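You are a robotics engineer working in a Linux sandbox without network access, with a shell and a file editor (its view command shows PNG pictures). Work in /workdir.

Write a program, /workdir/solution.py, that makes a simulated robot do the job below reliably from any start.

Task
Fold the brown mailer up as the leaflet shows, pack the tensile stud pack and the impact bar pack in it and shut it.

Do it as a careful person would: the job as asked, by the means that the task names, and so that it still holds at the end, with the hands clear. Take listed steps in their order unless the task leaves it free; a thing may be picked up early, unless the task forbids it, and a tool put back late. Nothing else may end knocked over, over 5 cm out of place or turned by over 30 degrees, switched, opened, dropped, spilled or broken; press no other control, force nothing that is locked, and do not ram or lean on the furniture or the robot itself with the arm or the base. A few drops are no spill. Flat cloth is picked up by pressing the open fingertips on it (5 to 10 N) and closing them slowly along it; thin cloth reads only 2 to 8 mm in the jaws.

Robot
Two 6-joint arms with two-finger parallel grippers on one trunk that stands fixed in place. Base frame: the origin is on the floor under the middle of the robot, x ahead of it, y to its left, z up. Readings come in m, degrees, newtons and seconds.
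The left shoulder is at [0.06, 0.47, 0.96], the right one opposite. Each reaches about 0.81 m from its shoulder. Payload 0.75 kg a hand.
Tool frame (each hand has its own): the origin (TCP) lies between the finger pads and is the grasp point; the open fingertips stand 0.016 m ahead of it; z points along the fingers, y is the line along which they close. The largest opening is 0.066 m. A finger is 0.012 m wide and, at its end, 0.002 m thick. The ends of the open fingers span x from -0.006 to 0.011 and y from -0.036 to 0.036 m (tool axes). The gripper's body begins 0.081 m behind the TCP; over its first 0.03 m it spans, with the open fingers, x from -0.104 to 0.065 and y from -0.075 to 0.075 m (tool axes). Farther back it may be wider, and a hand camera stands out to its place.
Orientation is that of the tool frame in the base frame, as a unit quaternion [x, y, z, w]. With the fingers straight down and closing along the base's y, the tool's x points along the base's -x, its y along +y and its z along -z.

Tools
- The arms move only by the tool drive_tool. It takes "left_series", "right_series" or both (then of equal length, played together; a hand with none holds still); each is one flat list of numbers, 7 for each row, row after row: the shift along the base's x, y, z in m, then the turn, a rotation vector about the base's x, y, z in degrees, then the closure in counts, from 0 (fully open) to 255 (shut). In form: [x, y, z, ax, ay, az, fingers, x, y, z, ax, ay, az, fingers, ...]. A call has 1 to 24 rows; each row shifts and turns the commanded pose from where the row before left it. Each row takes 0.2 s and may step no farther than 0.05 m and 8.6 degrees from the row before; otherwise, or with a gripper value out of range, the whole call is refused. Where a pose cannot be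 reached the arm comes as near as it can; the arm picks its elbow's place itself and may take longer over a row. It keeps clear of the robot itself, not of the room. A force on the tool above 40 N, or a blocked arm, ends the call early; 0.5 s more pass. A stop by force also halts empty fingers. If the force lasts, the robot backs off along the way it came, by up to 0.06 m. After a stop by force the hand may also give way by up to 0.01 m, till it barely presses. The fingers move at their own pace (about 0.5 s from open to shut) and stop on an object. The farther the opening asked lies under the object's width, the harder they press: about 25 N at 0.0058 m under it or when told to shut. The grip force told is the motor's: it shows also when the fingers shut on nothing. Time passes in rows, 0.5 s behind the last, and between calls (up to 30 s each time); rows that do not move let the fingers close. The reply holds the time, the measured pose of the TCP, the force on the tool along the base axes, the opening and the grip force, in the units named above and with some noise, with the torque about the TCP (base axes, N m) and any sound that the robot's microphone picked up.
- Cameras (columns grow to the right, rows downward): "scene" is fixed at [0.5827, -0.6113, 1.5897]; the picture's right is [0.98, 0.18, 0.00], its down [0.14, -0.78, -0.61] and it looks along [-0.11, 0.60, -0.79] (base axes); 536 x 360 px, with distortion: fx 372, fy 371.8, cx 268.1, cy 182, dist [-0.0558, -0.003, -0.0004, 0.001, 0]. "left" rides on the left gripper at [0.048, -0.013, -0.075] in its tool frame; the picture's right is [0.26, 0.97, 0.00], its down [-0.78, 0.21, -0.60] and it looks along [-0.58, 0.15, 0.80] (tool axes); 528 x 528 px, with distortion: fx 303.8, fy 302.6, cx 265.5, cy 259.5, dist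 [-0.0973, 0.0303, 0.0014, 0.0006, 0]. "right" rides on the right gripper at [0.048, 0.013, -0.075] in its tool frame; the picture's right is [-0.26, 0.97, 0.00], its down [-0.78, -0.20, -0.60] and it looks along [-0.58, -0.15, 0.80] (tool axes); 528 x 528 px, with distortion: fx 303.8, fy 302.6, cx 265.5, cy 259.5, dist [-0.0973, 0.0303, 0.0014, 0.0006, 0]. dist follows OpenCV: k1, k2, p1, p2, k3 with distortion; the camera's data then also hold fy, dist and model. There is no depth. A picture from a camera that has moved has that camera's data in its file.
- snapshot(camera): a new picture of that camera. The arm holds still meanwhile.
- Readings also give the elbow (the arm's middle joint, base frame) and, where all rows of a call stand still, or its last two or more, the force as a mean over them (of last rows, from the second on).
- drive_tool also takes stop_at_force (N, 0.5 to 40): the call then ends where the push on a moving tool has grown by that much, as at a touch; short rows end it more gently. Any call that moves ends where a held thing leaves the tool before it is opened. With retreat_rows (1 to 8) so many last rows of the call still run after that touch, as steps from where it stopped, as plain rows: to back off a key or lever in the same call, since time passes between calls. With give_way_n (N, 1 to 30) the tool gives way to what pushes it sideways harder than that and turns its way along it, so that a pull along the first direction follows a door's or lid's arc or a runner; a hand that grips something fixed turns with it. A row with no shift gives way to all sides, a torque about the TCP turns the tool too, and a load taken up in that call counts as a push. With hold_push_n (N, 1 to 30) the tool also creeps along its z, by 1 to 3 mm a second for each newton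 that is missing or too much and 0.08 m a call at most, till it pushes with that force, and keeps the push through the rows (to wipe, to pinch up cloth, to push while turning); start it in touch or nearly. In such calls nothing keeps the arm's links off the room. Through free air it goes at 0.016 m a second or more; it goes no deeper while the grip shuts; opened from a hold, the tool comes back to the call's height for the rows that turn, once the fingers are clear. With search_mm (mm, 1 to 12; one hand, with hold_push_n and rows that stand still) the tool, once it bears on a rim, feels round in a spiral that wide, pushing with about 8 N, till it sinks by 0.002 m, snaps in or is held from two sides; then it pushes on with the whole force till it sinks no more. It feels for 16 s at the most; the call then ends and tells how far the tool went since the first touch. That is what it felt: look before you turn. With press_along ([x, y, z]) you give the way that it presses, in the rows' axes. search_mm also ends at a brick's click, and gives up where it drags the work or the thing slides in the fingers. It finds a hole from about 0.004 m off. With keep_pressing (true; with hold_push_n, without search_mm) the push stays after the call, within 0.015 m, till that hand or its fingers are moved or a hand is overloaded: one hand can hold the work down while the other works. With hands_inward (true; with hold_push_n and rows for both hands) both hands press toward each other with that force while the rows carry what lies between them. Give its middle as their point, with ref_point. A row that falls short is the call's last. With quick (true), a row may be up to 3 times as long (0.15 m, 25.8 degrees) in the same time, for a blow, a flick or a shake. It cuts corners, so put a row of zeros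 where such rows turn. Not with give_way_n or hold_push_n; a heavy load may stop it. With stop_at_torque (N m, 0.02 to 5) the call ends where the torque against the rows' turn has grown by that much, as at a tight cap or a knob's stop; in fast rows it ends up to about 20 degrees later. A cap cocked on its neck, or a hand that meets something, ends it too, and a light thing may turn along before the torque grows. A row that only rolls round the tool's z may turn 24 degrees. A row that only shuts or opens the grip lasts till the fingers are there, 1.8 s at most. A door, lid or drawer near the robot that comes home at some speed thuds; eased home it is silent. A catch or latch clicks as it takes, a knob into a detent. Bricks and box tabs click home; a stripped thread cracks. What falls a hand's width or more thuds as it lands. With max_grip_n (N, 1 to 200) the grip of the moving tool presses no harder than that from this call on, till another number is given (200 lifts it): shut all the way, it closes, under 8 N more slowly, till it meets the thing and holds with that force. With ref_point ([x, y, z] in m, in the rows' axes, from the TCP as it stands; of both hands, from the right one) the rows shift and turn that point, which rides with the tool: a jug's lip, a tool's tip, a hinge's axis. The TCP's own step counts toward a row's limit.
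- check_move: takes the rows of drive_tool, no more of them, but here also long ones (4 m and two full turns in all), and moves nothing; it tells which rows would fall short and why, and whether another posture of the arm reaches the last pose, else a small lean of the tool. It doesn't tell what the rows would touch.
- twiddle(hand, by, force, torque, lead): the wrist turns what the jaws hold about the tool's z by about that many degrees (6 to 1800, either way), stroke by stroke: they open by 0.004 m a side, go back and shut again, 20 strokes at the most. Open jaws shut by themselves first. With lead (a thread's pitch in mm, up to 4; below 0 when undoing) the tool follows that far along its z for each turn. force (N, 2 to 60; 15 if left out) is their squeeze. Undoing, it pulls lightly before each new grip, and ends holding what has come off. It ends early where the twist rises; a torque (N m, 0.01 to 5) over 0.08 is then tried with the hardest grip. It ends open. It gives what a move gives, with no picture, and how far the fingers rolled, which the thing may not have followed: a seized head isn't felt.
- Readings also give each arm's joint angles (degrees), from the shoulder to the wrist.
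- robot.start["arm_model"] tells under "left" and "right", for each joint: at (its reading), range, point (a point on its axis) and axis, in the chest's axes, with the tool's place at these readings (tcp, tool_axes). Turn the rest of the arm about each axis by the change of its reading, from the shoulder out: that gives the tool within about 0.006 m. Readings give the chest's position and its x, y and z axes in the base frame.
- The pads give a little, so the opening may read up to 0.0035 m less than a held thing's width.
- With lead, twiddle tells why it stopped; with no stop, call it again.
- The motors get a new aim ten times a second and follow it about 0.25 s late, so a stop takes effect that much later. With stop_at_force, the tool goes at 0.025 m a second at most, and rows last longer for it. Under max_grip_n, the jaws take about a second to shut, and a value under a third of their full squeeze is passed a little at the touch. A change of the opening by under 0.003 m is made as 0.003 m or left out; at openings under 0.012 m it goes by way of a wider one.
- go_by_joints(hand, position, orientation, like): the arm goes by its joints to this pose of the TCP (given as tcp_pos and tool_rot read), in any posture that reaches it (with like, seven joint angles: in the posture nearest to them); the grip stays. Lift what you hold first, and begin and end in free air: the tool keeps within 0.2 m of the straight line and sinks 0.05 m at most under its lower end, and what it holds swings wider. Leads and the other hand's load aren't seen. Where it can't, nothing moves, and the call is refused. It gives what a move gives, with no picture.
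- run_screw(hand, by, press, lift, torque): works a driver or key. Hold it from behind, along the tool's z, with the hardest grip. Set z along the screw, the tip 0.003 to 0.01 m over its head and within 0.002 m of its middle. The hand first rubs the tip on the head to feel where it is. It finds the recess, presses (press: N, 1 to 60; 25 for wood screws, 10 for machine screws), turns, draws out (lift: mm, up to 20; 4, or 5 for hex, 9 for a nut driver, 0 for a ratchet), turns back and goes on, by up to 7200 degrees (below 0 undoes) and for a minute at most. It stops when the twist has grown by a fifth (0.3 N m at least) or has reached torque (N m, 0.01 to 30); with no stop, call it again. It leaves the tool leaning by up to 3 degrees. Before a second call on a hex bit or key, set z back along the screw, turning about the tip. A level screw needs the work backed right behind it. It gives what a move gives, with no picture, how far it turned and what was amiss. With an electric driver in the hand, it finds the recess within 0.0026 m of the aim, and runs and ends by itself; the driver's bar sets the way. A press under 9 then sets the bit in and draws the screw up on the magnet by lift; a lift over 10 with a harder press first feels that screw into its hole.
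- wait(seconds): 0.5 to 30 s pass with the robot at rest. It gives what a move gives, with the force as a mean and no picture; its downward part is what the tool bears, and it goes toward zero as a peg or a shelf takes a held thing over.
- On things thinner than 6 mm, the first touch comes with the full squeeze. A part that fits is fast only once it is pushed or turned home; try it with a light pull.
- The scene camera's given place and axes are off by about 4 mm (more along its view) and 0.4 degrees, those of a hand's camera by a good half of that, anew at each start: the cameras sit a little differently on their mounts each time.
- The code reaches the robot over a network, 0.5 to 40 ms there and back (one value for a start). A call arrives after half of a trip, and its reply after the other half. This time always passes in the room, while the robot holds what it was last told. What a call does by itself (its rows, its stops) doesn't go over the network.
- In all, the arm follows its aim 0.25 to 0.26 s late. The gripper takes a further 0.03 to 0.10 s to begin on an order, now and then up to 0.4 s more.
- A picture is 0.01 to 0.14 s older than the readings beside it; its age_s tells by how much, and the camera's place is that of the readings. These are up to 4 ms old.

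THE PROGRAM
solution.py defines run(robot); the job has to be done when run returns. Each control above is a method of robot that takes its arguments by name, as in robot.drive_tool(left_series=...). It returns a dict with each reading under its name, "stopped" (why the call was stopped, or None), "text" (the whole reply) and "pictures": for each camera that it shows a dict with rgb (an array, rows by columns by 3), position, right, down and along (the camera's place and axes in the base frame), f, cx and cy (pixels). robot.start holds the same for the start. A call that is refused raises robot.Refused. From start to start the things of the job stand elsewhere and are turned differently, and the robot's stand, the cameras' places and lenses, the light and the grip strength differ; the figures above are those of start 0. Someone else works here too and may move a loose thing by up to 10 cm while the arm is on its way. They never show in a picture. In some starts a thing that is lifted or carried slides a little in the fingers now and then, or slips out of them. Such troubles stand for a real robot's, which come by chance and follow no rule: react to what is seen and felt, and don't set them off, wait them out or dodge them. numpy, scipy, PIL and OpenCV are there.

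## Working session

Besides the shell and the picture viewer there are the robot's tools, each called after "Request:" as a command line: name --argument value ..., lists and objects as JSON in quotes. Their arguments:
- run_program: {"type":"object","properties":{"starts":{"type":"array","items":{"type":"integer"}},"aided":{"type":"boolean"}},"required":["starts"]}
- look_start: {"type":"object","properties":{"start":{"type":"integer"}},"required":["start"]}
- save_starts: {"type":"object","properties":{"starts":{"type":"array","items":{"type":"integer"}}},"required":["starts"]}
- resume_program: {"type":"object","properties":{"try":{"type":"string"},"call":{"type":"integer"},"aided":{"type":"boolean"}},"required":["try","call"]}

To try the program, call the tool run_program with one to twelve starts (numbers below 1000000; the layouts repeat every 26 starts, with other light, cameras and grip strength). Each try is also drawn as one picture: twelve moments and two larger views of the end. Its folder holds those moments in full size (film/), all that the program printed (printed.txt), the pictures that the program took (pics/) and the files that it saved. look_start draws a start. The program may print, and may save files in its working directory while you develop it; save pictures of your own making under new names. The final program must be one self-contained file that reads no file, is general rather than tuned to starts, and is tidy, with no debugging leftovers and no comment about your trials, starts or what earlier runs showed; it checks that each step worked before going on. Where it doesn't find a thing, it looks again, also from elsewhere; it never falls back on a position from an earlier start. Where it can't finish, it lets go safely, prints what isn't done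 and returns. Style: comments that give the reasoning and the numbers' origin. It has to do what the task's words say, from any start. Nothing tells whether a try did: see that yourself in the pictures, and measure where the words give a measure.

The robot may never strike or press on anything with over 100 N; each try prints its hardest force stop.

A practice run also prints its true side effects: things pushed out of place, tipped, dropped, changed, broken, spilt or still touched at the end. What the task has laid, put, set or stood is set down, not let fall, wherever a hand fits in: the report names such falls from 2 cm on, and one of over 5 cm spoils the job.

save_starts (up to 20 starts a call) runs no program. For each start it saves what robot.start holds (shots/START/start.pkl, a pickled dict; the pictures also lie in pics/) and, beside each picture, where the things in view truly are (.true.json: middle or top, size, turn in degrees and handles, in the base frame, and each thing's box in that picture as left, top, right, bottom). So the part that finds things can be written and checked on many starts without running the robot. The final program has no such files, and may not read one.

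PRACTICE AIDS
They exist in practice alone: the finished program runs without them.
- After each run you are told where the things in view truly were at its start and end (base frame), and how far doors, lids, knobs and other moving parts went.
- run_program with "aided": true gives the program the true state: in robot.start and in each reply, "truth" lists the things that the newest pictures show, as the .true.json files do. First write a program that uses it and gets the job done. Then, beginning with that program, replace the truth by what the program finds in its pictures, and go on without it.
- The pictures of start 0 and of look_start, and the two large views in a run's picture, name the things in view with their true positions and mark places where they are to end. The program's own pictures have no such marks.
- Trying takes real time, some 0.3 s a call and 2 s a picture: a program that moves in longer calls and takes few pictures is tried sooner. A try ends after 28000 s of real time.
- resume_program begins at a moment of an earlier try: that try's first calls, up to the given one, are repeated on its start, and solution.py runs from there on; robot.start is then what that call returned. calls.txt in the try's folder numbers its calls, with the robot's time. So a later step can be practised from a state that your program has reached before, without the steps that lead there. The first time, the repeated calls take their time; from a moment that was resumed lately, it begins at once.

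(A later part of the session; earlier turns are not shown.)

```bash
cd /workdir && cat dev/see.py dev/look.py
```

```text
def border(poly,step,hole=False):
    """points along a polygon's sides, and their outward normals"""
    poly=np.asarray(poly,float); sg=np.sign(cv2.contourArea(poly.astype(np.float32),True))*(-1 if hole else 1); out=[]
    for a,b in zip(poly,np.roll(poly,-1,0)):
        t=unit(b-a); k=max(1,round(np.linalg.norm(b-a)/step)); out+=[(*(a+(b-a)*(i+.5)/k),0,sg*t[1],-sg*t[0],0) for i in range(k)]
    return np.array(out)
def blank_outline():
    E=[np.c_[e,np.full(len(e),i)] for i,p in enumerate(PANELS.values()) for e in[border(p['poly'],5)]]+[np.c_[e,np.zeros(len(e))] for p in SLOTS for e in[border(p,5,True)]]; E=np.vstack(E)
    E=E[~((abs(E[:,0])>221)&(abs(abs(E[:,1])-32.5)<15))]; return E[:,:3],E[:,3:6],E[:,6].astype(int)
OUTLINE=blank_outline(); SHEET=np.full((700,700),-1,np.int32)
for i_,p_ in [*enumerate(p['poly'] for p in PANELS.values()),*((-1,p) for p in SLOTS)]: cv2.fillPoly(SHEET,[np.round(p_+350).astype(np.int32)],i_)
def lineage(n): return [] if n=='base' else [n]+lineage(PANELS[n]['parent'])
MOVES=np.array([[h in lineage(n) for h in HINGES] for n in NAMES])
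def first_hit(T,eye,D):
    """the nearest panel along each ray, and the multiple of D at which it is met"""
    o=np.einsum('pji,pj->pi',T[:,:3,:3],eye-T[:,:3,3]); d=D@T[:,:3,:3]; t=-o[:,2:]/np.where(abs(d[...,2])<1e-9,1e-9,d[...,2]); uv=np.clip(o[:,None,:2]+t[...,None]*d[...,:2]+350.5,0,699).astype(int)
    t=np.where((t>0)&(SHEET[uv[...,1],uv[...,0]]==np.arange(len(T))[:,None]),t,np.inf); return t.argmin(0),t.min(0)
def finger_mask(cam,mount,w):
    """the pixels that the hand's own fingers leave free"""
    m=np.ones((528,528),np.uint8); E=np.array([(x,y,z) for z,xs,t in((17,(-1,10.5),3),(-12,(-13,16),14),(-48,(-28,24),28),(-75,(-28,24),28)) for x in xs for y in(-1,t)])
    P=(E[:,None,None]+(E-E[:,None])[:,:,None]*np.linspace(0,1,9)[:,None]).reshape(-1,3)+EY*w/2
    for sy in(1,-1):
        Q=ap(inv(mount),P*(1,sy,1)); Q=Q[Q[:,2]>.5*np.hypot(Q[:,0],Q[:,1])]; cv2.fillConvexPoly(m,cv2.convexHull(cam.px(ap(cam.T,Q)).astype(np.int32)),0)
    return cv2.erode(m,np.ones((15,15),np.uint8))
def hue_of(C,tint): return C@tint/(C.mean(-1)+8)
class Outline:
    def likeness(s,inside,outside): return (hue_of(inside,s.tint)-hue_of(outside,s.tint))/s.contrast
class Shape(Outline):
    """a flat rectangle that stands out by its tint, a mix of red, green and blue that is higher inside than outside"""
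    hinges=()
    def __init__(s,size,tint,contrast,T=np.eye(4),lift=0.):
        E=border(np.array([(-1,-1),(1,-1),(1,1),(-1,1)])*size[:2]/2,max(2.5,size[1]/20)); s.P=E[:,:3]+EZ*lift; s.N=E[:,3:]; s.T=T; s.tint=np.array(tint,np.float32); s.contrast=contrast; s.ang={}
    def edges(s,cam,only=None): return ap(s.T,s.P),s.N@s.T[:3,:3].T,np.ones(len(s.P),bool),np.zeros((len(s.P),0,3))
class Label(Shape):
    """a pack's white label on its coloured top"""
    def likeness(s,inside,outside): return np.minimum(np.log((inside.min(-1)+8)/(outside.min(-1)+8))/.5,-hue_of(outside,s.tint)/.3)
class Mailer(Outline):
    hinges=HINGES; tint=np.array([1,-.5,-.5],np.float32); contrast=.16; hidden=()
    def __init__(s,T,ang): s.T=T; s.ang=ang
    def edges(s,cam,only=None):
        """the visible panel edges: points, outward directions square to the line of sight, whether they are on the silhouette, and their motion per degree of each hinge"""
        T=np.array(list(panel_poses(s.T,s.ang).values())); P,N,k=OUTLINE; eye=cam.T[:3,3]
        i=MOVES[k,HINGES.index(only)] if only else ~MOVES[:,[HINGES.index(n) for n in s.hidden]].any(1)[k]; P,N,k=P[i],N[i],k[i]
        R=T[k,:3,:3]; P=np.einsum('nij,nj->ni',R,P)+T[k,:3,3]; N=np.einsum('nij,nj->ni',R,N); up=R[:,:,2]; D=P-eye; far=np.linalg.norm(D,axis=1); out=np.cross(np.cross(N,up),D); out/=np.linalg.norm(out,axis=1)[:,None]+1e-9
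        out*=np.sign((out*N).sum(1))[:,None]; gap=np.maximum(3,2.5*far/cam.K[0,0])[:,None]; (a,ta),(c,tc)=first_hit(T,eye,D-out*gap),first_hit(T,eye,D+out*gap); rim=np.isinf(tc)
        alike=abs((T[c,:3,2]*up).sum(1))>.94; ok=(a==k)&np.isfinite(ta)&(rim|(((tc-1)*far>-6)&~(alike&((tc-1)*far<12))))
        P=P+up*np.sign((out*up).sum(1))[:,None]*THICK/2; axis=np.einsum('hij,hj->hi',T[1:,:3,:3],[PANELS[h]['axis'] for h in HINGES]); at=np.array([ap(t,PANELS[h]['at']) for t,h in zip(T[1:],HINGES)])
        return P[ok],out[ok],rim[ok],np.cross(axis,P[ok,None]-at)*np.radians(MOVES[k[ok]][...,None]*1.)
def smooth(cam):
    if not hasattr(cam,'soft'): cam.soft=cv2.GaussianBlur(cam.rgb.astype(np.float32),(0,0),.7)
    return cam.soft
def in_view(cam,P):
    u=cam.px(P); ok=(u>4).all(-1)&(u<np.array(cam.size)-5).all(-1)&((P-cam.T[:3,3])@cam.T[:3,2]>20)&(P[...,0]>165)
    if cam.free is not None: v=np.clip(u,0,527).astype(int); ok&=cam.free[v[...,1],v[...,0]]>0
    return ok
def sights(shape,cam,only=None):
    """the edges that the camera sees: where, which way is outward in the picture, and pixels outward for each mm of motion"""
    P,N,rim,J=shape.edges(cam,only); ok=in_view(cam,P)
    if len(cam.arms):
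        D=P-cam.T[:3,3]; far=np.linalg.norm(D,axis=1)[:,None]; C=cam.arms[:,:3]-cam.T[:3,3]; t=D@C.T/far; ok&=~((t>0)&(t<far)&((C*C).sum(1)-t*t<cam.arms[:,3]**2)).any(1)
    P,N,rim,J=P[ok],N[ok],rim[ok],J[ok]
    if not len(P): return None
    u=cam.px(P); G=np.stack([cam.px(P+e)-u for e in np.eye(3)],1); along=np.cross(N,shape.T[:3,2] if not shape.hinges else P-cam.T[:3,3]); t=np.einsum('ni,nij->nj',along,G); n=t[:,::-1]*(1,-1)/(np.linalg.norm(t,axis=1)[:,None]+1e-9)
    n*=np.sign(np.einsum('ni,nij,nj->n',N,G,n))[:,None]; g=np.einsum('nij,nj->ni',G,n)
    return dict(u=u,n=n,rim=rim,J=np.c_[g,np.radians(np.cross(P-shape.T[:3,3],g)),np.einsum('nhi,ni->nh',J,g)])
def profiles(shape,cam,span,only=None):
    """looks across each edge, span pixels either way: how much like an edge each place is (0 to 1), and how steep"""
    m=sights(shape,cam,only)
    if m is None: return None
    rim=m['rim'][:,None]; o=np.arange(-span-2.5,span+2.51,.5); C=samp(smooth(cam),m['u'][:,None]+o[:,None]*m['n'][:,None]); L=C.mean(2)+8; tint=C@shape.tint; hue=tint/L
    like=np.where(rim,(hue[:,:-10]-hue[:,10:])/shape.contrast,abs(np.log(L[:,1:-9]/L[:,9:-1]))/.2*(np.minimum(hue[:,:-10],hue[:,10:])>.08))
    steep=np.where(rim,tint[:,4:-6]-tint[:,6:-4],abs(L[:,4:-6]-L[:,6:-4]))/np.maximum(L[:,:-10],L[:,10:])
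    return dict(m,o=o[5:-5],like=np.clip(like,0,1),steep=steep)
def matches(shape,cam,span):
    m=profiles(shape,cam,span)
    if m is None: return None
    g=m['steep']*(m['like']>.5); k=(g*(1-.5*(m['o']/span)**2)).argmax(1); i=np.arange(len(k)); j=np.clip(k,1,g.shape[1]-2); a,b,c=(m['steep'][i,j+d] for d in(-1,0,1))
    m['d']=m['o'][j]+.5*np.clip((a-c)/(2*(a-2*b+c)-1e-9),-1,1); m['ok']=g[i,k]>0; return m
def refine(shape,cams,sigma,spans,loose={}):
    """moves the shape (sigma: spread of x, y, z and the three turns) and its hinges (loose) onto the edges in the pictures; returns the share of edges met"""
    S=np.r_[sigma,[loose.get(h,1e-3) for h in shape.hinges]]+1e-3; x=np.zeros(len(S)); M=[]
    for span in spans:
        M=[m for m in(matches(shape,c,span) for c in cams) if m]
        if not M: shape.count=shape.seen=0; return 0.
        get=lambda k:np.concatenate([m[k] for m in M]); J,d,ok=get('J'),get('d'),get('ok'); w0=ok*np.where(get('rim'),1,.4)/max(1,span/4)**2/4
        dx=np.zeros(len(S))
        for k in range(6):
            w=w0/(1+((d-J@dx)/max(.6,span/(2+k)))**2); H=(J.T*w)@J+np.diag(S**-2); dx=np.linalg.solve(H,(J.T*w)@d-x/S**2)
        x+=dx; shape.T=pose(rot(dx[3:6])@shape.T[:3,:3],shape.T[:3,3]+dx[:3]); shape.ang.update({h:shape.ang[h]+v for h,v in zip(shape.hinges,dx[6:])})
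    e=d-J@dx; shape.met=ok&(abs(e)<1.5); shape.M=M; shape.cov=np.linalg.inv(H); shape.spread=np.sqrt(np.diag(shape.cov)); rim=get('rim'); shape.count=(shape.met&rim).sum(); shape.seen=rim.sum(); return shape.count/max(rim.sum(),20)
def support(shape,cams,only=None,span=1.):
    M=[m for m in(profiles(shape,c,span,only) for c in cams) if m]
    return sum((np.minimum(m['like'],np.clip(m['steep']/np.where(m['rim'],.035,.04)[:,None],0,1)).max(1)-.4).sum() for m in M)
def scan(shape,cams,hinge,lo,hi,step=2.,spread=25.):
    """tries a hinge through a range of angles and keeps the one that the pictures bear out best"""
    t0=shape.ang[hinge]; A=np.arange(lo,hi+.1,step); S=[]
    for t in A: shape.ang[hinge]=t; S.append(support(shape,cams,hinge)-((t-t0)/spread)**2)
    shape.ang[hinge]=A[np.argmax(S)]; return max(S)
def scores(shape,cam,T,margin,most):
    """how well the shape's silhouette, as the camera sees it now, fits the picture at each of the poses T"""
    P,N,rim,_=shape.edges(cam); i=np.where(rim)[0]; i=i[np.linspace(0,len(i)-1,min(most,len(i))).astype(int)]; Q=ap(inv(shape.T),np.stack([P[i]-N[i]*margin,P[i]+N[i]*margin])); S=[]
    for t in np.array_split(T,len(T)//1500+1):
        W=Q.reshape(-1,3)@np.swapaxes(t[:,:3,:3],1,2)+t[:,None,:3,3]; v=samp(smooth(cam),cam.px(W)).reshape(len(t),2,-1,3); ok=in_view(cam,W).reshape(len(t),2,-1).all(1)
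        S.append((np.clip(shape.likeness(v[:,0],v[:,1]),-.5,1)*ok).mean(1))
    return np.concatenate(S)
def search(shape,cam,X,margin,most=160):
    """tries the shape at each row (x, y, yaw) of X"""
    T=np.tile(shape.T,(len(X),1,1)); T[:,:3,:3]=spin(EZ,X[:,2]); T[:,:2,3]=X[:,:2]; S=scores(shape,cam,T,margin,most); shape.T=T[S.argmax()]; return S.max()
def grid(*R): return np.stack(np.meshgrid(*[np.arange(*r) for r in R]),-1).reshape(-1,len(R)).astype(float)
def flat(xy,yaw=3.): return (xy,xy,0,0,0,yaw)
def flat_blank(T): return Mailer(T.copy(),dict.fromkeys(HINGES,0.))
def near(T,xy,step,turn,dturn): return grid((-xy,xy+.1,step),(-xy,xy+.1,step),(-turn,turn+.1,dturn))+(*T[:2,3],yaw_of(T))
def sight_blank(cam,B):
    """the flat blank as a camera of uncertain aim sees it"""
    turns=grid((-10.5,11,1.5),(-10.5,11,1.5),(-12,13,3)); R=Rot.from_rotvec(turns@cam.T[:3,:3].T,degrees=True).as_matrix(); eye=cam.T[:3,3]
    T=np.tile(B,(len(R),1,1)); T[:,:3,:3]=R@B[:3,:3]; T[:,:3,3]=eye+R@(B[:3,3]-eye); S=scores(flat_blank(B),cam,T,8,140)
    for _ in range(4):
        i=S.argmax(); M=flat_blank(T[i]); M.cam=cam; S[(abs(turns-turns[i])<(3.1,3.1,6.1)).all(1)]=-1
        if refine(M,[cam],(20,20,20,4,4,4),(18,12,9,6,4,3,2,2))>.7 and M.count>60: return M
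SIGMA=np.r_[1,1,1,3,3,3,2.5,2.5,2.5,.25,.25,.25,4,4,3,.35,.35]
def calibrate(arms,views,B,spread=(30,30,10,3)):
    """joint offsets, camera mounts and stands of both arms, and the blank's pose, that agree best with all the views"""
    W=[np.linalg.inv(np.linalg.cholesky(M.cov[:6,:6]+np.diag([.4,.4,.4,.1,.1,.1])**2)) for M in views]; n=len(SIGMA)
    def unpack(x): return {h:(v[:6],pose(rot(v[9:12]),v[6:9])@arms[h].HE,pose(p=v[12:15])@about(SH[h],(*v[15:],0))) for h,v in zip(HANDS,(x[:n],x[n:2*n]))},pose(rot(EZ*x[-1])@B[:3,:3],B[:3,3]+x[-4:-1])
    def misfit(x):
        A,X=unpack(x); out=[]
        for M,w in zip(views,W):
            h=M.cam.name; off,mount,stand=A[h]; T=M.cam.T@inv(stand@arms[h].told.fk(M.cam.q+off)@mount)@X; out.append(w@np.r_[(T-M.T)[:3,3],rv(T[:3,:3]@M.T[:3,:3].T)])
        return np.r_[np.concatenate(out),x/np.r_[SIGMA,SIGMA,spread]]
    x=least_squares(misfit,np.zeros(2*n+4),loss='soft_l1',f_scale=2.).x; return *unpack(x),np.linalg.norm(misfit(x)[:6*len(views)].reshape(-1,6),axis=1)
VIEWS=all_orientations(66,11,30); USE_TRUTH=False; RECORD=True
def view_poses(b,h,target,far,floor=80,avoid=None):
    """tool poses from which the camera sees the target in the part of its picture that the fingers leave free, with joint angles and cost"""
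    a=b.A[h]; T=np.concatenate([At(target,VIEWS,pt=ap(a.HE,unit((0,-.3,1))*d)).T for d in far]); T=T[T[:,2,3]>b.B0[2,3]+floor]
    m,q,k=margins(b,h,T,66,card(b.B0,b.ang),avoid=avoid,keep=np.zeros(len(T))); m['body']=np.minimum(m['body'],m['finger'])-20; return T[k],q,penalty(m)
def view_cost(b,cam,focus):
    """how uncertain this view leaves the mailer's pose and the hinges in focus"""
    m=sights(Mailer(b.B0,b.ang),cam)
    if m is None: return 99.
    J=m['J'][:,[0,1,5]+[6+HINGES.index(n) for n in focus]]; var=np.diag(np.linalg.inv((J.T*np.where(m['rim'],1,.2)/9)@J+np.eye(J.shape[1])/25)); return np.log1p(var/np.r_[.3,.3,.05,[.5]*len(focus)])@np.r_[1,1,1,[3]*len(focus)]
def home(b,h,focus=()):
    """the hand waits on its own side, jaws open, looking at the mailer"""
    a=b.A[h]; T,q,c=view_poses(b,h,ap(b.B0,(0,25,35)),(300,370),110); c=c+np.linalg.norm(T[:,:3,3]-PARK[h][:3,3],axis=1)/40+(abs(q-a.qd)*[1,1,1,1,1,.7]).max(1)/50; eyes=(T@a.HE)[:,:3,3]; picks=[]; left=c.copy()
    for _ in range(12):
        i=left.argmin(); picks.append((c[i]+view_cost(b,b.eye(h,T[i]),focus),i)); left[np.linalg.norm(eyes-eyes[i],axis=1)<50]+=3; left[i]=np.inf
    travel(b,h,T[min(picks)[1]],66)
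def track(M,cams,ranges={},loose={},slack=10,either=()):
    """fits the mailer to the pictures; the hinges in ranges may be anywhere within theirs"""
    M.hidden=[n for n in ranges if not either]+[n for e in either for n in e]; refine(M,cams,flat(slack,slack/3),(9,6,4,3),loose); M.hidden=[]
    def borne_out(e): M.ang.update(e); return support(M,cams,next(iter(e)),2.5)
    if either: S=[borne_out(e) for e in either]; log('   either',np.round(S)); M.ang.update(either[np.argmax(S)])
    if either and np.argmax(S): ranges={**ranges,**{n:(t-24,t+24) for n,t in either[np.argmax(S)].items() if n[:3]!='top'}}
    for n in HINGES:
        if n in ranges: scan(M,cams,n,*ranges[n])
    return refine(M,cams,flat(3,1),(4,3,2,2),{**loose,**dict.fromkeys(ranges,5.)})
def glance(b,h):
    """makes sure that the mailer still lies where it was seen"""
    cams=[b.snap(h),b.snap('scene')]; M=Mailer(b.B0.copy(),dict(b.ang)); share=refine(M,cams,flat(4,1.5),(5,3,2),dict.fromkeys(HINGES,1.)); D=inv(b.B0)@M.T
    log(b.n,'glance %.2f'%share,M.count,M.seen,D[:2,3].round(1),round(yaw_of(D),1)); need(M.seen<40 or (share>.3 and np.linalg.norm(D[:2,3])<5 and abs(yaw_of(D))<2.5))
def look(b,hands=HANDS,move=True,slack=10,focus=(),loose={},either=(),**ranges):
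    if move:
        for h in hands: home(b,h,[*ranges,*focus])
    b.take(b.r.wait(seconds=.5)); cams=[b.snap(c) for c in(*hands,'scene')]; M=Mailer(b.B0.copy(),dict(b.ang))
    loose={**{n:2. for n in HINGES if not(n[-1] in b.latched and n[:4]!='wing')},**loose}
    if RECORD: dump((cams,b.B0,b.ang,ranges,loose,slack,b.truth and b.B(),b.true),f'look_{b.n}.pkl')
    if slack>10: search(M,cams[-1],near(M.T,slack,6,slack*.6,3),6)
    share=track(M,cams,ranges,loose,either=either)
    if share<.68:
        log('lost',round(share,2)); options=[(share,M)]; wide={**{n:(min(b.ang[n],0)-24,100,3) for n in HINGES if b.ang[n]>4 or n in ranges or n=='lid'},**{n:r for n,r in ranges.items() if r[1]>100}}
        for far in(0,130):
            M=Mailer(b.B0.copy(),dict(b.ang)); far and search(M,cams[-1],near(M.T,far,8,48,4),7); M.T,M.ang=M.T.copy(),dict(M.ang); N=copy.deepcopy(M)
            if far: options.append((track(M,cams,ranges,loose,either=either),M))
            if not b.latched: options.append((track(N,cams,wide,loose)-.05,N))
        share,M=max(options,key=lambda o:o[0]); log('  options',[round(o[0],2) for o in options])
    if b.truth: D=inv(b.B())@M.T; log(b.n,'look %.2f'%share,M.count,'err',D[:2,3].round(1),round(yaw_of(D),1),{n:(round(b.true[n]),round(M.ang[n]-b.true[n])) for n in HINGES if n in ranges or abs(M.ang[n]-b.true[n])>3})
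    else: log(b.n,'look %.2f'%share,M.count,M.T[:2,3].round(1),round(yaw_of(M.T),1),{n:round(M.ang[n]) for n in HINGES if n in ranges or abs(M.ang[n]-b.ang[n])>2})
    if b.truth and USE_TRUTH:
        bad=[n for n in HINGES if abs(M.ang[n]-b.true[n])>7 and not(n[-1] in b.latched and n[:4]!='wing')]; far=np.linalg.norm(D[:2,3])>4 or abs(yaw_of(D))>2
        if bad or far: log('RESCUE',bad,far)
        b.ang={**M.ang,**{n:b.true[n] for n in bad}}; b.B0=b.B() if far else M.T
    else: b.B0,b.ang=M.T,M.ang
def find_blank(cam,z):
    M=flat_blank(pose(rot(-45*EZ),(330,100,z))); score=search(M,cam,grid((190,480,11),(-60,330,11),(-130,50,4)),9); return M.T if score>.4 and refine(M,[cam],flat(20),(5,3,2,2))>.4 else None
def board_shape(T): return Shape(V(150,200),(.6,.4,-1),.16,T@pose(p=-EZ*4))
def find_surroundings(b,cam):
    z=b.B0[2,3]; mat=Shape(V(400,400),(-.5,1,-.5),.12,pose(p=(0,0,z-1.4))); search(mat,cam,near(b.B0,200,10,0,1)*[1,1,0]+[0,0,-45],9,80); search(mat,cam,near(mat.T,20,5,15,3),7,80); refine(mat,[cam],flat(20),(4,3,2))
    board=board_shape(pose(p=(0,0,z+10.6))); X=grid((270,490,8),(-190,90,8),(0,180,6)); X[:,:2]=ap(mat.T,X*[1,1,0])[:,:2]; score=search(board,cam,X,8,60); refine(board,[cam],flat(20),(4,3,2))
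    surroundings(b,mat.T,board.T@pose(p=EZ*4)); log('mat',mat.T[:2,3].round(),round(yaw_of(mat.T)),'board %.2f'%score,board.T[:2,3].round(),round(yaw_of(board.T)))
def see_board(b,cam):
    """the board is loose, so its place is checked whenever a hand's camera has most of it in view"""
    board=board_shape(b.board); share=refine(board,[cam],flat(8),(12,8,5,3,2))
    if board.seen<40: return
    if share<.5: share=(search(board,cam,near(b.board,120,6,36,4),6,60)>.45)*refine(board,[cam],flat(8),(8,5,3,2))
    log('  board %.2f'%share,board.seen,(board.T-b.board)[:2,3].round(1),board.spread[[0,1,5]].round(1))
    if share>.6 and board.spread[:2].max()<1: surroundings(b,b.mat,board.T@pose(p=EZ*4))
def calibration_views(b,h,n=9):
    """views that differ as much as they can in the joints' angles, in a handy order"""
    T,q,c=view_poses(b,h,ap(b.B0,(-30 if h=='left' else 30,30,0)),(200,260,320),65); c=c+(over(abs(q[:,3]),0,100)+over(q[:,2],0,138)+over(q[:,1],-12,99))/3; D=(T@b.A[h].HE)[:,:3,3]-b.B0[:3,3]; c=c+over(D[:,2]/np.linalg.norm(D,axis=1),.45,1)*50+over(T[:,0,3],190,999)/5; ok=c<c.min()+3; T,q=T[ok],q[ok]; u=q/[25,20,25,40,30,80]; gap=np.linalg.norm(u-u.mean(0),axis=1); picks=[]
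    while len(picks)<n and gap.max()>0:
        i=gap.argmax(); m=sights(flat_blank(b.B0),b.eye(h,T[i])); d=np.linalg.norm(u-u[i],axis=1)
        if m and len(m['u'])>130: picks.append(i); gap=np.minimum(gap,d)
        else: gap[d<.4]=0
    at=b.A[h].qd
    while picks: i=min(picks,key=lambda i:abs(q[i]-at).max()); picks.remove(i); at=q[i]; yield T[i]
def survey(b):
    b.B0=place(330,100,-45); b.sync('left'); b.sync('right'); b.go(**PARK)
    for attempt in range(3):
        cam=b.snap('scene'); B=find_blank(cam,b.B0[2,3]); need(B is not None); b.B0=B; find_surroundings(b,cam); views=[]
        for h in HANDS:
            for T in calibration_views(b,h):
                try: travel(b,h,T,66,60)
                except Stop: continue
                b.take(b.r.wait(seconds=.5)); M=sight_blank(b.snap(h),B)
                if M: views.append(M)
            travel(b,h,PARK[h],66,60)
        cam=b.snap('scene'); M=flat_blank(B); share=refine(M,[cam],flat(3,1),(3,2)); log('views',len(views),'unmoved %.2f'%share,(M.T-B)[:2,3])
        if share>.4 and np.linalg.norm((M.T-B)[:2,3])<3 and all(sum(v.cam.name==h for v in views)>5 for h in HANDS): break
    else: raise Stop()
    known=False; fit,X,e=calibrate(b.A,views,b.B(),(.1,.1,.1,.05)) if known else calibrate(b.A,views,B)
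    if e.max()>6: fit,X,e=calibrate(b.A,[v for v,x in zip(views,e) if x<6],X,*[(.1,.1,.1,.05)]*bool(known))
    log('cal',np.sort(e)[[len(e)//2,-2,-1]].round(1),X[:3,3].round(1),round(yaw_of(X),1),b.truth and (X-b.B())[:3,3].round(1))
    if RECORD: dump((views,b.A,B,b.truth and b.B()),'cal.pkl')
    for h,a in b.A.items(): a.off,a.HE,stand=fit[h]; a.ch=a.told.moved(stand); log('  ',h,a.off.round(1),(ap(stand,SH[h])-SH[h]).round(1),rv(stand[:3,:3]).round(1))
    b.B0=X; refine(M,[cam],(10,10,10,.4,.4,1),(3,2,2)); b.scene=X@inv(M.T)@b.scene; cam.T=b.scene@cam.T0; find_surroundings(b,cam)
```

```bash
cd /workdir && cat dev/packs.py dev/res.py dev/dry.py dev/off.py dev/e50.py
```

```text
KINDS={'tensile stud pack':(V(110,42,17),V(98.5,30.7),(.65,-1,.35)),'impact bar pack':(V(62,48,17),V(55.8,35.3),(.35,.65,-1))}; PADS=V(4.5,0,11)
class Pack:
    packed=handy=False; moves=pushes=0
    def __init__(s,name,T): s.name=name; s.size=KINDS[name][0]; s.T=T; s.seen=False
    def near_end(s):
        """the pack as it is grasped off its middle, towards the robot"""
        c=copy.copy(s); d=min(s.size[0]/2-16,20); c.T=s.T@pose(p=-EX*d*np.sign(s.T[:3,0]@(s.T[:3,3]-SH['right']))); c.size=s.size+EX*2*d; return c
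    def label(s,T=None): return Label(*KINDS[s.name][1:],.3,(s.T if T is None else T).copy(),8.5)
    @property
    def points(s): return np.stack(np.meshgrid(*[np.linspace(-d/2,d/2,int(d/9)+2) for d in s.size]),-1).reshape(-1,3)
    @property
    def cloud(s): return ap(s.T,s.points)
    @property
    def solid(s): return s.T,s.size/2
def yaw_of(T): return np.degrees(np.arctan2(T[1,0],T[0,0]))
def wrap(a,span=360): return (a+span/2)%span-span/2
LEANS=range(-50,51,5)
def grasp_turn(l,t,f): return rot(EX*t)@rot(EY*l)@frame(-EZ,EY*f)
def standing(b): return [b.things['leaflet']]
def lying(b): return [b.things['board']]+[P.solid for P in b.packs if P.seen and not P.packed]
def finger_room(pack,other):
    """the least room beside the middle of the pack's long sides"""
    P=ap(pack.T,[(x,s*pack.size[1]/2,0) for x in(-12,0,12) for s in(1,-1)]); return min([99]+[gap_box(P,o.T,o.size/2+EZ*99,0).min() for o in other if not o.packed])
def carry_way(b,pack,goal,via,high,gape=66):
    """pick the pack, carry it level at the height high by way of via, and set it on goal; poses are in the base frame"""
    d=wrap(yaw_of(goal)-yaw_of(pack.T),180); C=[((l,t,f),d+k) for l in LEANS for t in(-8,-4,0,4,8) for f in(1,-1) for k in(-180,0,180) if abs(d+k)<200]; w=pack.size[1]
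    A=rot(EZ*yaw_of(pack.T)); R0=np.array([A@grasp_turn(*g) for g,_ in C]); R1=np.array([A@grasp_turn(g[0],0,g[2]) for g,_ in C]); turn=np.array([t for _,t in C])
    l,t=np.array([g[:2] for g,_ in C]).T; cost=(l/25)**2+(t/4)**2+(turn/150)**2
    def at(p,R,w,**k): return At(p,R,w,PADS,B=I4,things=standing(b),**k)
    p=pack.T[:3,3]+np.outer(abs(t)/8,EZ*1.5)-EZ*.5; q=goal[:3,3]-EZ*.5; up=lambda p,z:p*[1,1,0]+EZ*z; R2=spin(EZ,turn)@R1
    S=[at(p,R0,66,back=75),at(p,R0,66,back=30),at(p,R0,gape,cost=cost),at(p+EZ*min(25,high-pack.T[2,3]),R0,w)]
    S+=[at(up(p+(via-p)*u,high),spin(EZ,turn*max(u-.2,0)/.8)@R1,w) for u in(.2,.4,.6,.8,1)]
    return S+[at(up(q,high),R2,w),at(q+EZ*8,R2,w),at(q,R2,w+7),at(q+EZ*24,R2,w+7)]
def overhang(R,n,depth):
    """how far shut fingers, their lowest corner depth under an edge, reach along -n from their tip at the height of that edge"""
    C=R@(CORNERS-TIP).T; D=R@np.array([(u,v,-1) for u in(-.42,.27) for v in(-.39,.39)]).T; low=C[:,2].min(1); rise=(low+depth)[:,None]-C[:,2]
    return np.where(rise>0,-np.minimum(n@C,n@C+(n@D)*rise/np.maximum(D[:,2],.15)),-99).max(1),low
class Nudge:
    """a push on one side of a pack near a corner; it turns the pack about a point beyond its middle"""
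    def __init__(s,pack,k,side,end,angle):
        s.pack=pack; s.angle=angle; p=pack.T[:3,3]; s.n=pack.T[:3,k]*side; u=pack.T[:3,1-k]*end; arm=pack.size[1-k]/2-11; radius=.5*np.hypot(*pack.size[:2])
        s.point=p+u*arm+s.n*pack.size[k]/2+EZ*pack.size[2]/2; s.centre=p-u*radius**2/arm; s.axis=np.cross(s.n,u)
    def X(s,share=1.): return about(s.centre,s.axis*s.angle*share)
    @property
    def result(s): return s.X()@s.pack.T
    def way(s,b):
        R=ANY[ANY[:,2,2]<-np.cos(np.radians(55))]
        def at(share,gap=0,up=0):
            X=s.X(share); n=X[:3,:3]@s.n; depth=np.interp(R[:,:,2]@n,(.4,.8),(10,5)); out,low=overhang(R,n,depth)
            return At(ap(X,s.point)+np.outer(out+gap,n)+np.outer(up-depth-low,EZ),R,B=I4,things=standing(b),cost=(1+R[:,2,2])*3,f=b.B0[:3,:3].T@(-2*EZ-1.5*n)*(gap==0))
        return [at(0,1,55),at(0,4,16),at(0,4),*[at(u) for u in(0,.25,.5,.75,1)],at(1,3,16),at(1,1,55)]
def grasp_costs(b,p,yaw,things,tilts=(0,)):
    """cost of each lean and flip of the grasp, for packs lying at these places"""
    G=np.array([grasp_turn(l,t,f) for l in LEANS for f in(1,-1) for t in tilts]); R=spin(EZ,np.asarray(yaw,float))[:,None]@G; T=np.tile(I4,(*R.shape[:2],1,1)); T[...,:3,:3]=R; T[...,:3,3]=p[:,None]-R@PADS+EZ*10
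    T=T.reshape(-1,4,4); c=np.full(len(T),999.); i=np.where(Reach(b.R.ch)(T)[3]>15)[0]
    if len(i): c[i]=penalty(margins(b,'right',T[i],66,(),(),(),None,things)[0])
    return (c.reshape(len(p),-1,len(tilts))+(np.array(tilts)/4)**2).min(2)+np.repeat((np.array(LEANS)/35)**2,2)
def free_places(b,pack,p,yaw,solids):
    """which of these places have room for the pack, wholly on the board or wholly off it, and its height there"""
    C=pack.points; C=C[C[:,2]>5]; C=C@np.swapaxes(spin(EZ,np.asarray(yaw,float)),1,2)+p[:,None]; tall=lambda T,h:gap_box(C,T,h+EZ*99,0).min(1)
    on=(abs(ap(inv(b.board),p)[:,:2])<V(75,100)-20).all(1); ok=on|(tall(b.board,V(75,100,0))>8); m=ap(inv(b.mat),p)
    return ok&(m[:,1]>-215)&(m[:,1]<100)&(m[:,0]<560)&np.all([tall(*s)>0 for s in solids],0),np.where(on,756.5,np.where((abs(m[:,:2])<200).all(1),748.5,746.5))
def box_solids(b): return [] if b.ang['back']<60 else [(b.B0,V(100,63,60)),(b.B0@pose(rot(EX*(b.ang['back']+b.ang['lid'])),[0,62,59])@pose(p=[0,86,0]),V(137,86,2))]
def lane(pack):
    """the room that the hand needs where it has to lean far to reach a pack"""
    d=(SH['right']-pack.T[:3,3])*[1,1,0]; far=np.interp(beyond_reach(pack.T),(-50,-20),(0,1)); return pose(frame(EZ,d),pack.T[:3,3]+unit(d)*70*far),V(45,80,0)*far
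def as_built(b):
    """the scene as it will be when the packs go in"""
    if len(b.latched)==2: return b
    c=copy.copy(b); c.B0=place(378,51,-85); c.ang={**dict.fromkeys(HINGES,90.),'lid':-20.,'tuck':0.,'wingL':0.,'wingR':0.}; return c
def regrasp_place(b,pack,goal,other):
    """places that the pack can be carried to now, and from which it can later be carried on to its goal"""
    later=as_built(b); p=np.array([(x,y,752.) for x in range(380,641,20) for y in range(-380,-59,20)]); p=p[np.linalg.norm((p-SH['right'])[:,:2],axis=1)<640]; yaw=np.tile(np.arange(0,180,20.),len(p)); p=np.repeat(p,9,0)
    keep=[(b.B0,V(125,85,0))] if later is b else [(b.B0,V(245,145,0)),(later.B0,V(255,95,0))]; keep.append((later.B0@pose(p=EY*130),V(150,110,0)))
    ok,z=free_places(b,pack,p,yaw,keep+[s for o in other for s in((o.T,o.size/2+V(8,22,0)),lane(o))]); p[:,2]=z; p,yaw=p[ok],yaw[ok]
    if not len(p): return []
    c=np.concatenate([grasp_costs(b,p[i],yaw[i],box_solids(later)) for i in np.array_split(np.arange(len(p)),len(p)//150+1)]); c0=grasp_costs(b,pack.T[None,:3,3],[yaw_of(pack.T)],box_solids(b),(-8,-4,0,4,8))[0]
    both=lambda u:np.minimum((c+u).min(1),(c+u[::-1]).min(1)); total=both(c0)+np.minimum(both(goal),40)+np.linalg.norm(p-pack.T[:3,3],axis=1)/60; out=[]
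    while len(out)<6 and total.min()<130:
        i=total.argmin(); out.append(pose(rot(EZ*yaw[i]),p[i])); total[i]=999; total+=3*(abs(yaw-yaw[i])<1)
    return out
def goal_costs(b,pack,goal,other):
    R=np.array([rot(EZ*yaw_of(goal))@grasp_turn(l,0,f) for l in LEANS for f in(1,-1)]); T=At(goal[:3,3],R,pt=PADS).T
    return penalty(margins(b,'right',T,pack.size[1]+7,np.vstack([card(b.B0,b.ang),*[o.cloud for o in other]]),(),(),None,())[0])
def beyond_reach(T):
    """by how much a pack lies too far out to be grasped; the hand reaches farthest where it can lean along the pack"""
    d=(T[:3,3]-SH['right'])*[1,1,0]; return np.linalg.norm(d)+120*(unit(d)@T[:3,1])**2-728
def best_nudge(b,pack,other):
    options=[]; best=None
    def trouble(T):
        moved=copy.copy(pack); moved.T=T; return max(beyond_reach(T),-60)+sum(3*max(24-finger_room(p,[q]),0) for o in other if not o.packed for p,q in((moved,o),(o,moved)))
    for N in(Nudge(pack,k,side,end,a) for k in(0,1) for side in(1,-1) for end in(1,-1) for a in(12,22,32,45)):
        T=N.result; ok,z=free_places(b,pack,T[None,:3,3],[yaw_of(T)],[(b.B0,V(110,70,0))]); bump=max([0]+[-gap_box(ap(N.X(u),pack.cloud),*o.solid,0).min() for o in other for u in(.5,1)])
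        if trouble(T)<trouble(pack.T)-8: options.append((trouble(T)+N.angle/4+2*bump+100*(not ok[0] or abs(z[0]-T[2,3])>5),N))
    for c,N in sorted(options,key=lambda o:o[0]):
        if best and c>best[0]: break
        W=plan(b,'right',N.way(b),turn=15,strict=False,avoid=(),extra=[o.cloud for o in other])
        if not best or c+b.last/3<best[0]: best=(c+b.last/3,b.last,N,W,b.low)
    return best and best[1:]
def choose_move(b,pack,goal,other):
    """the next thing to do so that the pack gets to its goal in the box"""
    later=as_built(b); goal=later.B0@goal
    def carrying(b,P,G,via,high,rest):
        room=finger_room(P,rest); W=plan(b,'right',carry_way(b,P,G,via,high,66 if room>25 else P.size[1]+10),same=True,strict=False,avoid=(),extra=[o.cloud for o in rest]); return b.last+200*(room<10),b.low,W
    def packing(P): return carrying(later,P,goal,ap(later.B0,[190,-20,0]),b.B0[2,3]+85,other if later is b or pack is b.packs[0] else [])
    def aside(pack,rest,wish,then):
        P=pack.near_end() if beyond_reach(pack.T)>-5 else pack; options=[]
        for G in regrasp_place(b,P,wish-wish.min(),rest):
            c,low,W=carrying(b,P,G,G[:3,3],max(G[2,3],pack.T[2,3])+24,rest)
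            if c>80: continue
            moved=copy.copy(pack); moved.T=G; options.append((then(moved),('aside',pack,W,G,c,low)))
            if options[-1][0]<45: break
        return min(options,key=lambda o:o[0],default=(999,None))
    c,low,W=packing(pack); direct=('in',pack,W,goal,c,low)
    if c<(70 if later is b else 45) or (pack.moves>1 and c<100): return direct
    after,move=aside(pack,other,goal_costs(later,pack,goal,other),lambda P:packing(P)[0])
    if after<min(c-10,100): return move
    if c<100: return direct
    crowded=finger_room(pack,other)<10; push=best_nudge(b,pack,other) if crowded or beyond_reach(pack.T)>-60 else None
    if crowded: push=min(filter(None,(push,best_nudge(b,other[0],[pack]))),key=lambda p:p[0],default=None)
    if (not push or push[0]>100) and not other[0].packed and other[0].moves<2 and np.linalg.norm((pack.T-other[0].T)[:3,3])<160:
        clear=aside(other[0],[pack],np.zeros(2*len(LEANS)),lambda P:0)[1]
        if clear: return clear
    if push and push[0]<200: return 'nudge',push[1].pack,push[2],push[1].result,push[0],push[3]
    return move or direct
def resume(robot):
    import glob,os
    t=robot.start['time']; p=np.array(robot.start['left_tcp_pos'])*1000; found=[]
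    for f in glob.glob('/workdir/runs/*/log.txt'):
        for m in re.finditer(r'MARK .* call (\d+) t (\d+)',open(f).read()):
            s=f'{os.path.dirname(f)}/state_{m[1]}.pkl'
            if abs(int(m[2])-t)<3 and os.path.exists(s):
                v=load(s); found.append((np.linalg.norm(v['A']['left'].Tr[:3,3]-p)+np.linalg.norm(v['A']['right'].Tr[:3,3]-np.array(robot.start['right_tcp_pos'])*1000),s))
    d,s=min(found); log('RESUME',s,round(d,2)); b=Bot.__new__(Bot); vars(b).update(load(s)); b.r=robot; b.take(robot.start,0)
    for a in b.A.values(): a.C=a.cmd
    return b
# plans a whole job for ideal arms: python dry.py LAYOUT...
exec(open('/workdir/dev/off.py').read())
LOG=[]
def log(*a): LOG.append(' '.join(map(str,a)))
def drive(s,aims,**k):
    for h in aims: a=s.A[h]; a.q=a.qd.copy()
    return {}
Bot.drive=drive; Bot.take=Bot.snap=Bot.say=Bot.sync=Bot.mark=Hand.dwell=Arm.learn=lambda *a,**k:None; Fake.wait=lambda *a,**k:None
def look(b,hands=HANDS,**k):
    for h in hands: a=b.A[h]; a.q=a.qd=Reach(a.ch)(PARK[h][None])[0][0]; a.g=0; a.f=O
def glance(*a): pass
def clicked(b): return True
def see_pack(b,P): P.seen=True; P.T[2,3]=rest_height(b,P.T[:3,3]); look(b,['right'])
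def in_hand(b,P): b.R.w=P.size[1]; return True
def pinch(*a): pass
for n in map(int,sys.argv[1:]):
    LOG.clear(); t=time.time(); b=bot(n%26); B,packs,T=world(b,n%26); look(b); rng=np.random.default_rng(n); X=pose(p=[*rng.normal(0,4,2),0]); b.B0=X@B; surroundings(b,X@b.mat,X@b.board)
    b.packs=[Pack(k,X@pose(rot(EZ*T[k]['yaw']),p)) for k,p in zip(KINDS,packs)]
    for P in b.packs: P.seen=True
    try: job(b); end='ok'
    except Exception: end='STOPPED '+' '.join(w.split()[-1] for w in where()[-3:])
    open(f'/tmp/dry/{n}.txt','w').write('\n'.join(LOG)); out=[]
    for l in LOG:
        w=l.split()
        if w[0]=='plan' and int(w[3])>60 or w[0]=='front' and int(w[2])>70: out.append(':'.join(w[1:4]))
        if w[0]=='move' and w[1] in('in','aside','nudge','drag'): out.append(f'{w[1]}-{w[2][0]}{w[5]}')
        if w[0]=='FAILED': out.append('FAIL('+l.split("in ")[-2].split("'")[0]+')')
    print(n,end,round(time.time()-t),*out,flush=True)
# offline helper: b = Bot on a saved start without a robot
import sys,pickle,json,os,time,numpy as np
os.makedirs('/tmp/dry',exist_ok=True); os.chdir('/tmp/dry')
for f in('geo','bot','plan2','ops','see','look','packs','stage','job'): exec(open(f'/workdir/dev/{f}.py').read())
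def log(*a): print(*a)
class Fake: pass
def bot(n=4):
    r=Fake(); r.start=pickle.load(open(f'/workdir/shots/{n}/start.pkl','rb')); b=Bot(r); b.ang={n:0. for n in HINGES}
    for h,a in b.A.items(): a.qd=Reach(a.ch)(PARK[h][None])[0][0]
    return b
def show(W):
    for w in W:
        z=-w.R[:,2]; print('   ',w.p.round(),'lean',round(np.degrees(np.arccos(z[2]))),'az',round(np.degrees(np.arctan2(z[1],z[0]))),'camx',w.R[:,0].round(1),'q',w.q.round(),w.low)
def truth(n):
    T={t['name']:t for t in json.load(open(f'/workdir/shots/{n}/pics/000_scene.true.json'))['things']}; m=T['brown mailer']
    return place(m['centre'][0]*1000,m['centre'][1]*1000,m['yaw']),[np.array(T[k]['centre'])*1000 for k in('tensile stud pack','impact bar pack')],T
def cost(b,h,S,**k): plan(b,h,S,'',avoid=(),strict=False,**k); return round(b.last)
def world(b,n):
    B,packs,T=truth(n); b.B0=B; surroundings(b,pickle.load(open('/workdir/dev/mats.pkl','rb'))[n%26],pose(rot(EZ*T['tensile stud pack']['yaw']),[*np.mean(packs,0)[:2],752])); return B,packs,T
def main(robot):
    b=begin(robot); job(b)
```

```bash
cd /workdir && export OMP_NUM_THREADS=1 && (timeout 560 python dev/dry.py 18 > /tmp/a18.txt 2>&1 &) ; timeout 560 python dev/dry.py 25 ; sleep 5; cat /tmp/a18.txt; echo; cat /tmp/dry/25.txt | head -40; echo; grep -v '^ ' /tmp/dry/18.txt | head -70
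```

```text
25 ok 90 aside-t21 in-t31 nudge-i180 aside-i4 in-i8 roll:left:72 in-t36 in-i8

===== ready ten 0
move aside tensile stud pack 21 {'reach': 4, 'limit': 4} [ 620. -260.  746.] 0
move in tensile stud pack 31 {'finger': 4, 'body': 2} [373.  51. 751.] -85
DONE ready ten {'front': 0, 'back': 0, 'lid': 0}
===== ready imp 0
move nudge impact bar pack 180 {'reach': 14, 'limit': -1, 'wrist': 5} [ 619. -124.  756.] 180
move aside impact bar pack 4 {} [ 540. -140.  756.] 80
move in impact bar pack 8 {'finger': 4, 'body': 11} [362.  19. 751.] 5
DONE ready imp {'front': 0, 'back': 0, 'lid': 0}
===== loosen 0
position loosen [(365, 115, -50)]
plan shift left 0 {}
plan shift right 2 {}
shifted [0. 0.] 0.0
front pry 1 40 [40. 40.  3.] mat y -240.0 51
DONE loosen {'front': 20, 'back': 0, 'lid': 0}
===== back 0
plan pry left 0 {}
plan heave left 3 {}
plan back left 16 {'body': 9}
plan hold right 1 {}
plan heave left 3 {}
plan back left 17 {'body': 9}
DONE back {'front': 20, 'back': 83, 'lid': -12}
===== front 0
front sweep 36 32 [-48.  28.   3.]
DONE front {'front': 85, 'back': 83, 'lid': -12}
===== earsR 0
position sides [(365, 85, -78), (375, 55, -86)]
move left 1 {} [365.  85.] -78
moved [0. 0.] 0.0
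position sides [(365, 65, -86)]
move left 1 {} [365.  65.] -86
moved [0. 0.] 0.0
plan bearR right 26 {'body': 6}
plan fearR right 4 {}
plan hold left 2 {}
plan bearR right 26 {'body': 6}
plan fearR right 4 {}
DONE earsR {'front': 85, 'back': 83, 'lid': -12, 'fearR': 88, 'bearR': 88}

===== ready imp 0
move aside impact bar pack 2 {} [ 520. -200.  746.] 60
move in impact bar pack 7 {'finger': 4, 'body': 11} [362.  19. 751.] 5
DONE ready imp {'front': 0, 'back': 0, 'lid': 0}
===== ready ten 0
move aside tensile stud pack 1 {} [ 600. -200.  746.] 60
move in tensile stud pack 29 {'finger': 4, 'body': 0} [373.  51. 751.] -85
DONE ready ten {'front': 0, 'back': 0, 'lid': 0}
===== loosen 0
front pry 48 75 [75. 40.  3.] mat y -188.0 36
DONE loosen {'front': 14, 'back': 0, 'lid': 0}
===== back 0
position back [(235, 135, -38)]
plan shift left 21 {}
plan shift right 2 {}
shifted [0. 0.] 0.0
plan pry left 0 {}
plan heave left 37 {'mount': 13, 'body': 2}
plan back left 35 {'mount': 12, 'body': 5}
plan hold right 15 {}
plan heave left 35 {'mount': 14, 'finger': 5, 'body': 2}
plan back left 35 {'mount': 11, 'body': 5}
DONE back {'front': 14, 'back': 83, 'lid': -12}
===== front 0
shun front [[325. 235. -74.]] 158
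shun front [[325. 205. -82.]] 352
shun front [[315.  15. -82.]] 563
position front [(275, 195, -58), (325, 235, -74)]
move left 31 {'body': 10} [275. 195.] -58
moved [0. 0.] 0.0
position front [(325, 235, -74)]
move left 7 {'mount': 13} [325. 235.] -74
moved [0. 0.] 0.0
front sweep 198 55 [-5. 12.  2.]
FAILED line 139, in <lambda> line 262, in raise_front line 355, in need
===== front 1
shun front [[325. 235. -74.]] 158
front sweep 198 55 [-5. 12.  2.]
FAILED line 139, in <lambda> line 262, in raise_front line 355, in need
===== front 2
shun front [[325. 235. -74.]] 158
front sweep 198 55 [-5. 12.  2.]
FAILED line 139, in <lambda> line 262, in raise_front line 355, in need
===== front 3
shun front [[325. 235. -74.]] 158
front sweep 198 55 [-5. 12.  2.]
FAILED line 139, in <lambda> line 262, in raise_front line 355, in need
GAVE UP front {'front': 14, 'back': 83, 'lid': -12}
```

```bash
cd /workdir && python -c "
import cv2
a=cv2.imread('shots/18/pics/000_scene.png'); b=cv2.imread('shots/25/pics/000_scene.png')
import numpy as np
cv2.imwrite('view/m.png',cv2.resize(np.vstack([a,b]),None,fx=1.7,fy=1.7,interpolation=cv2.INTER_CUBIC))"; ls runs | grep -E 'start(18|44|70|96|122)$'
```

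```text
107_start96
108_start122
```

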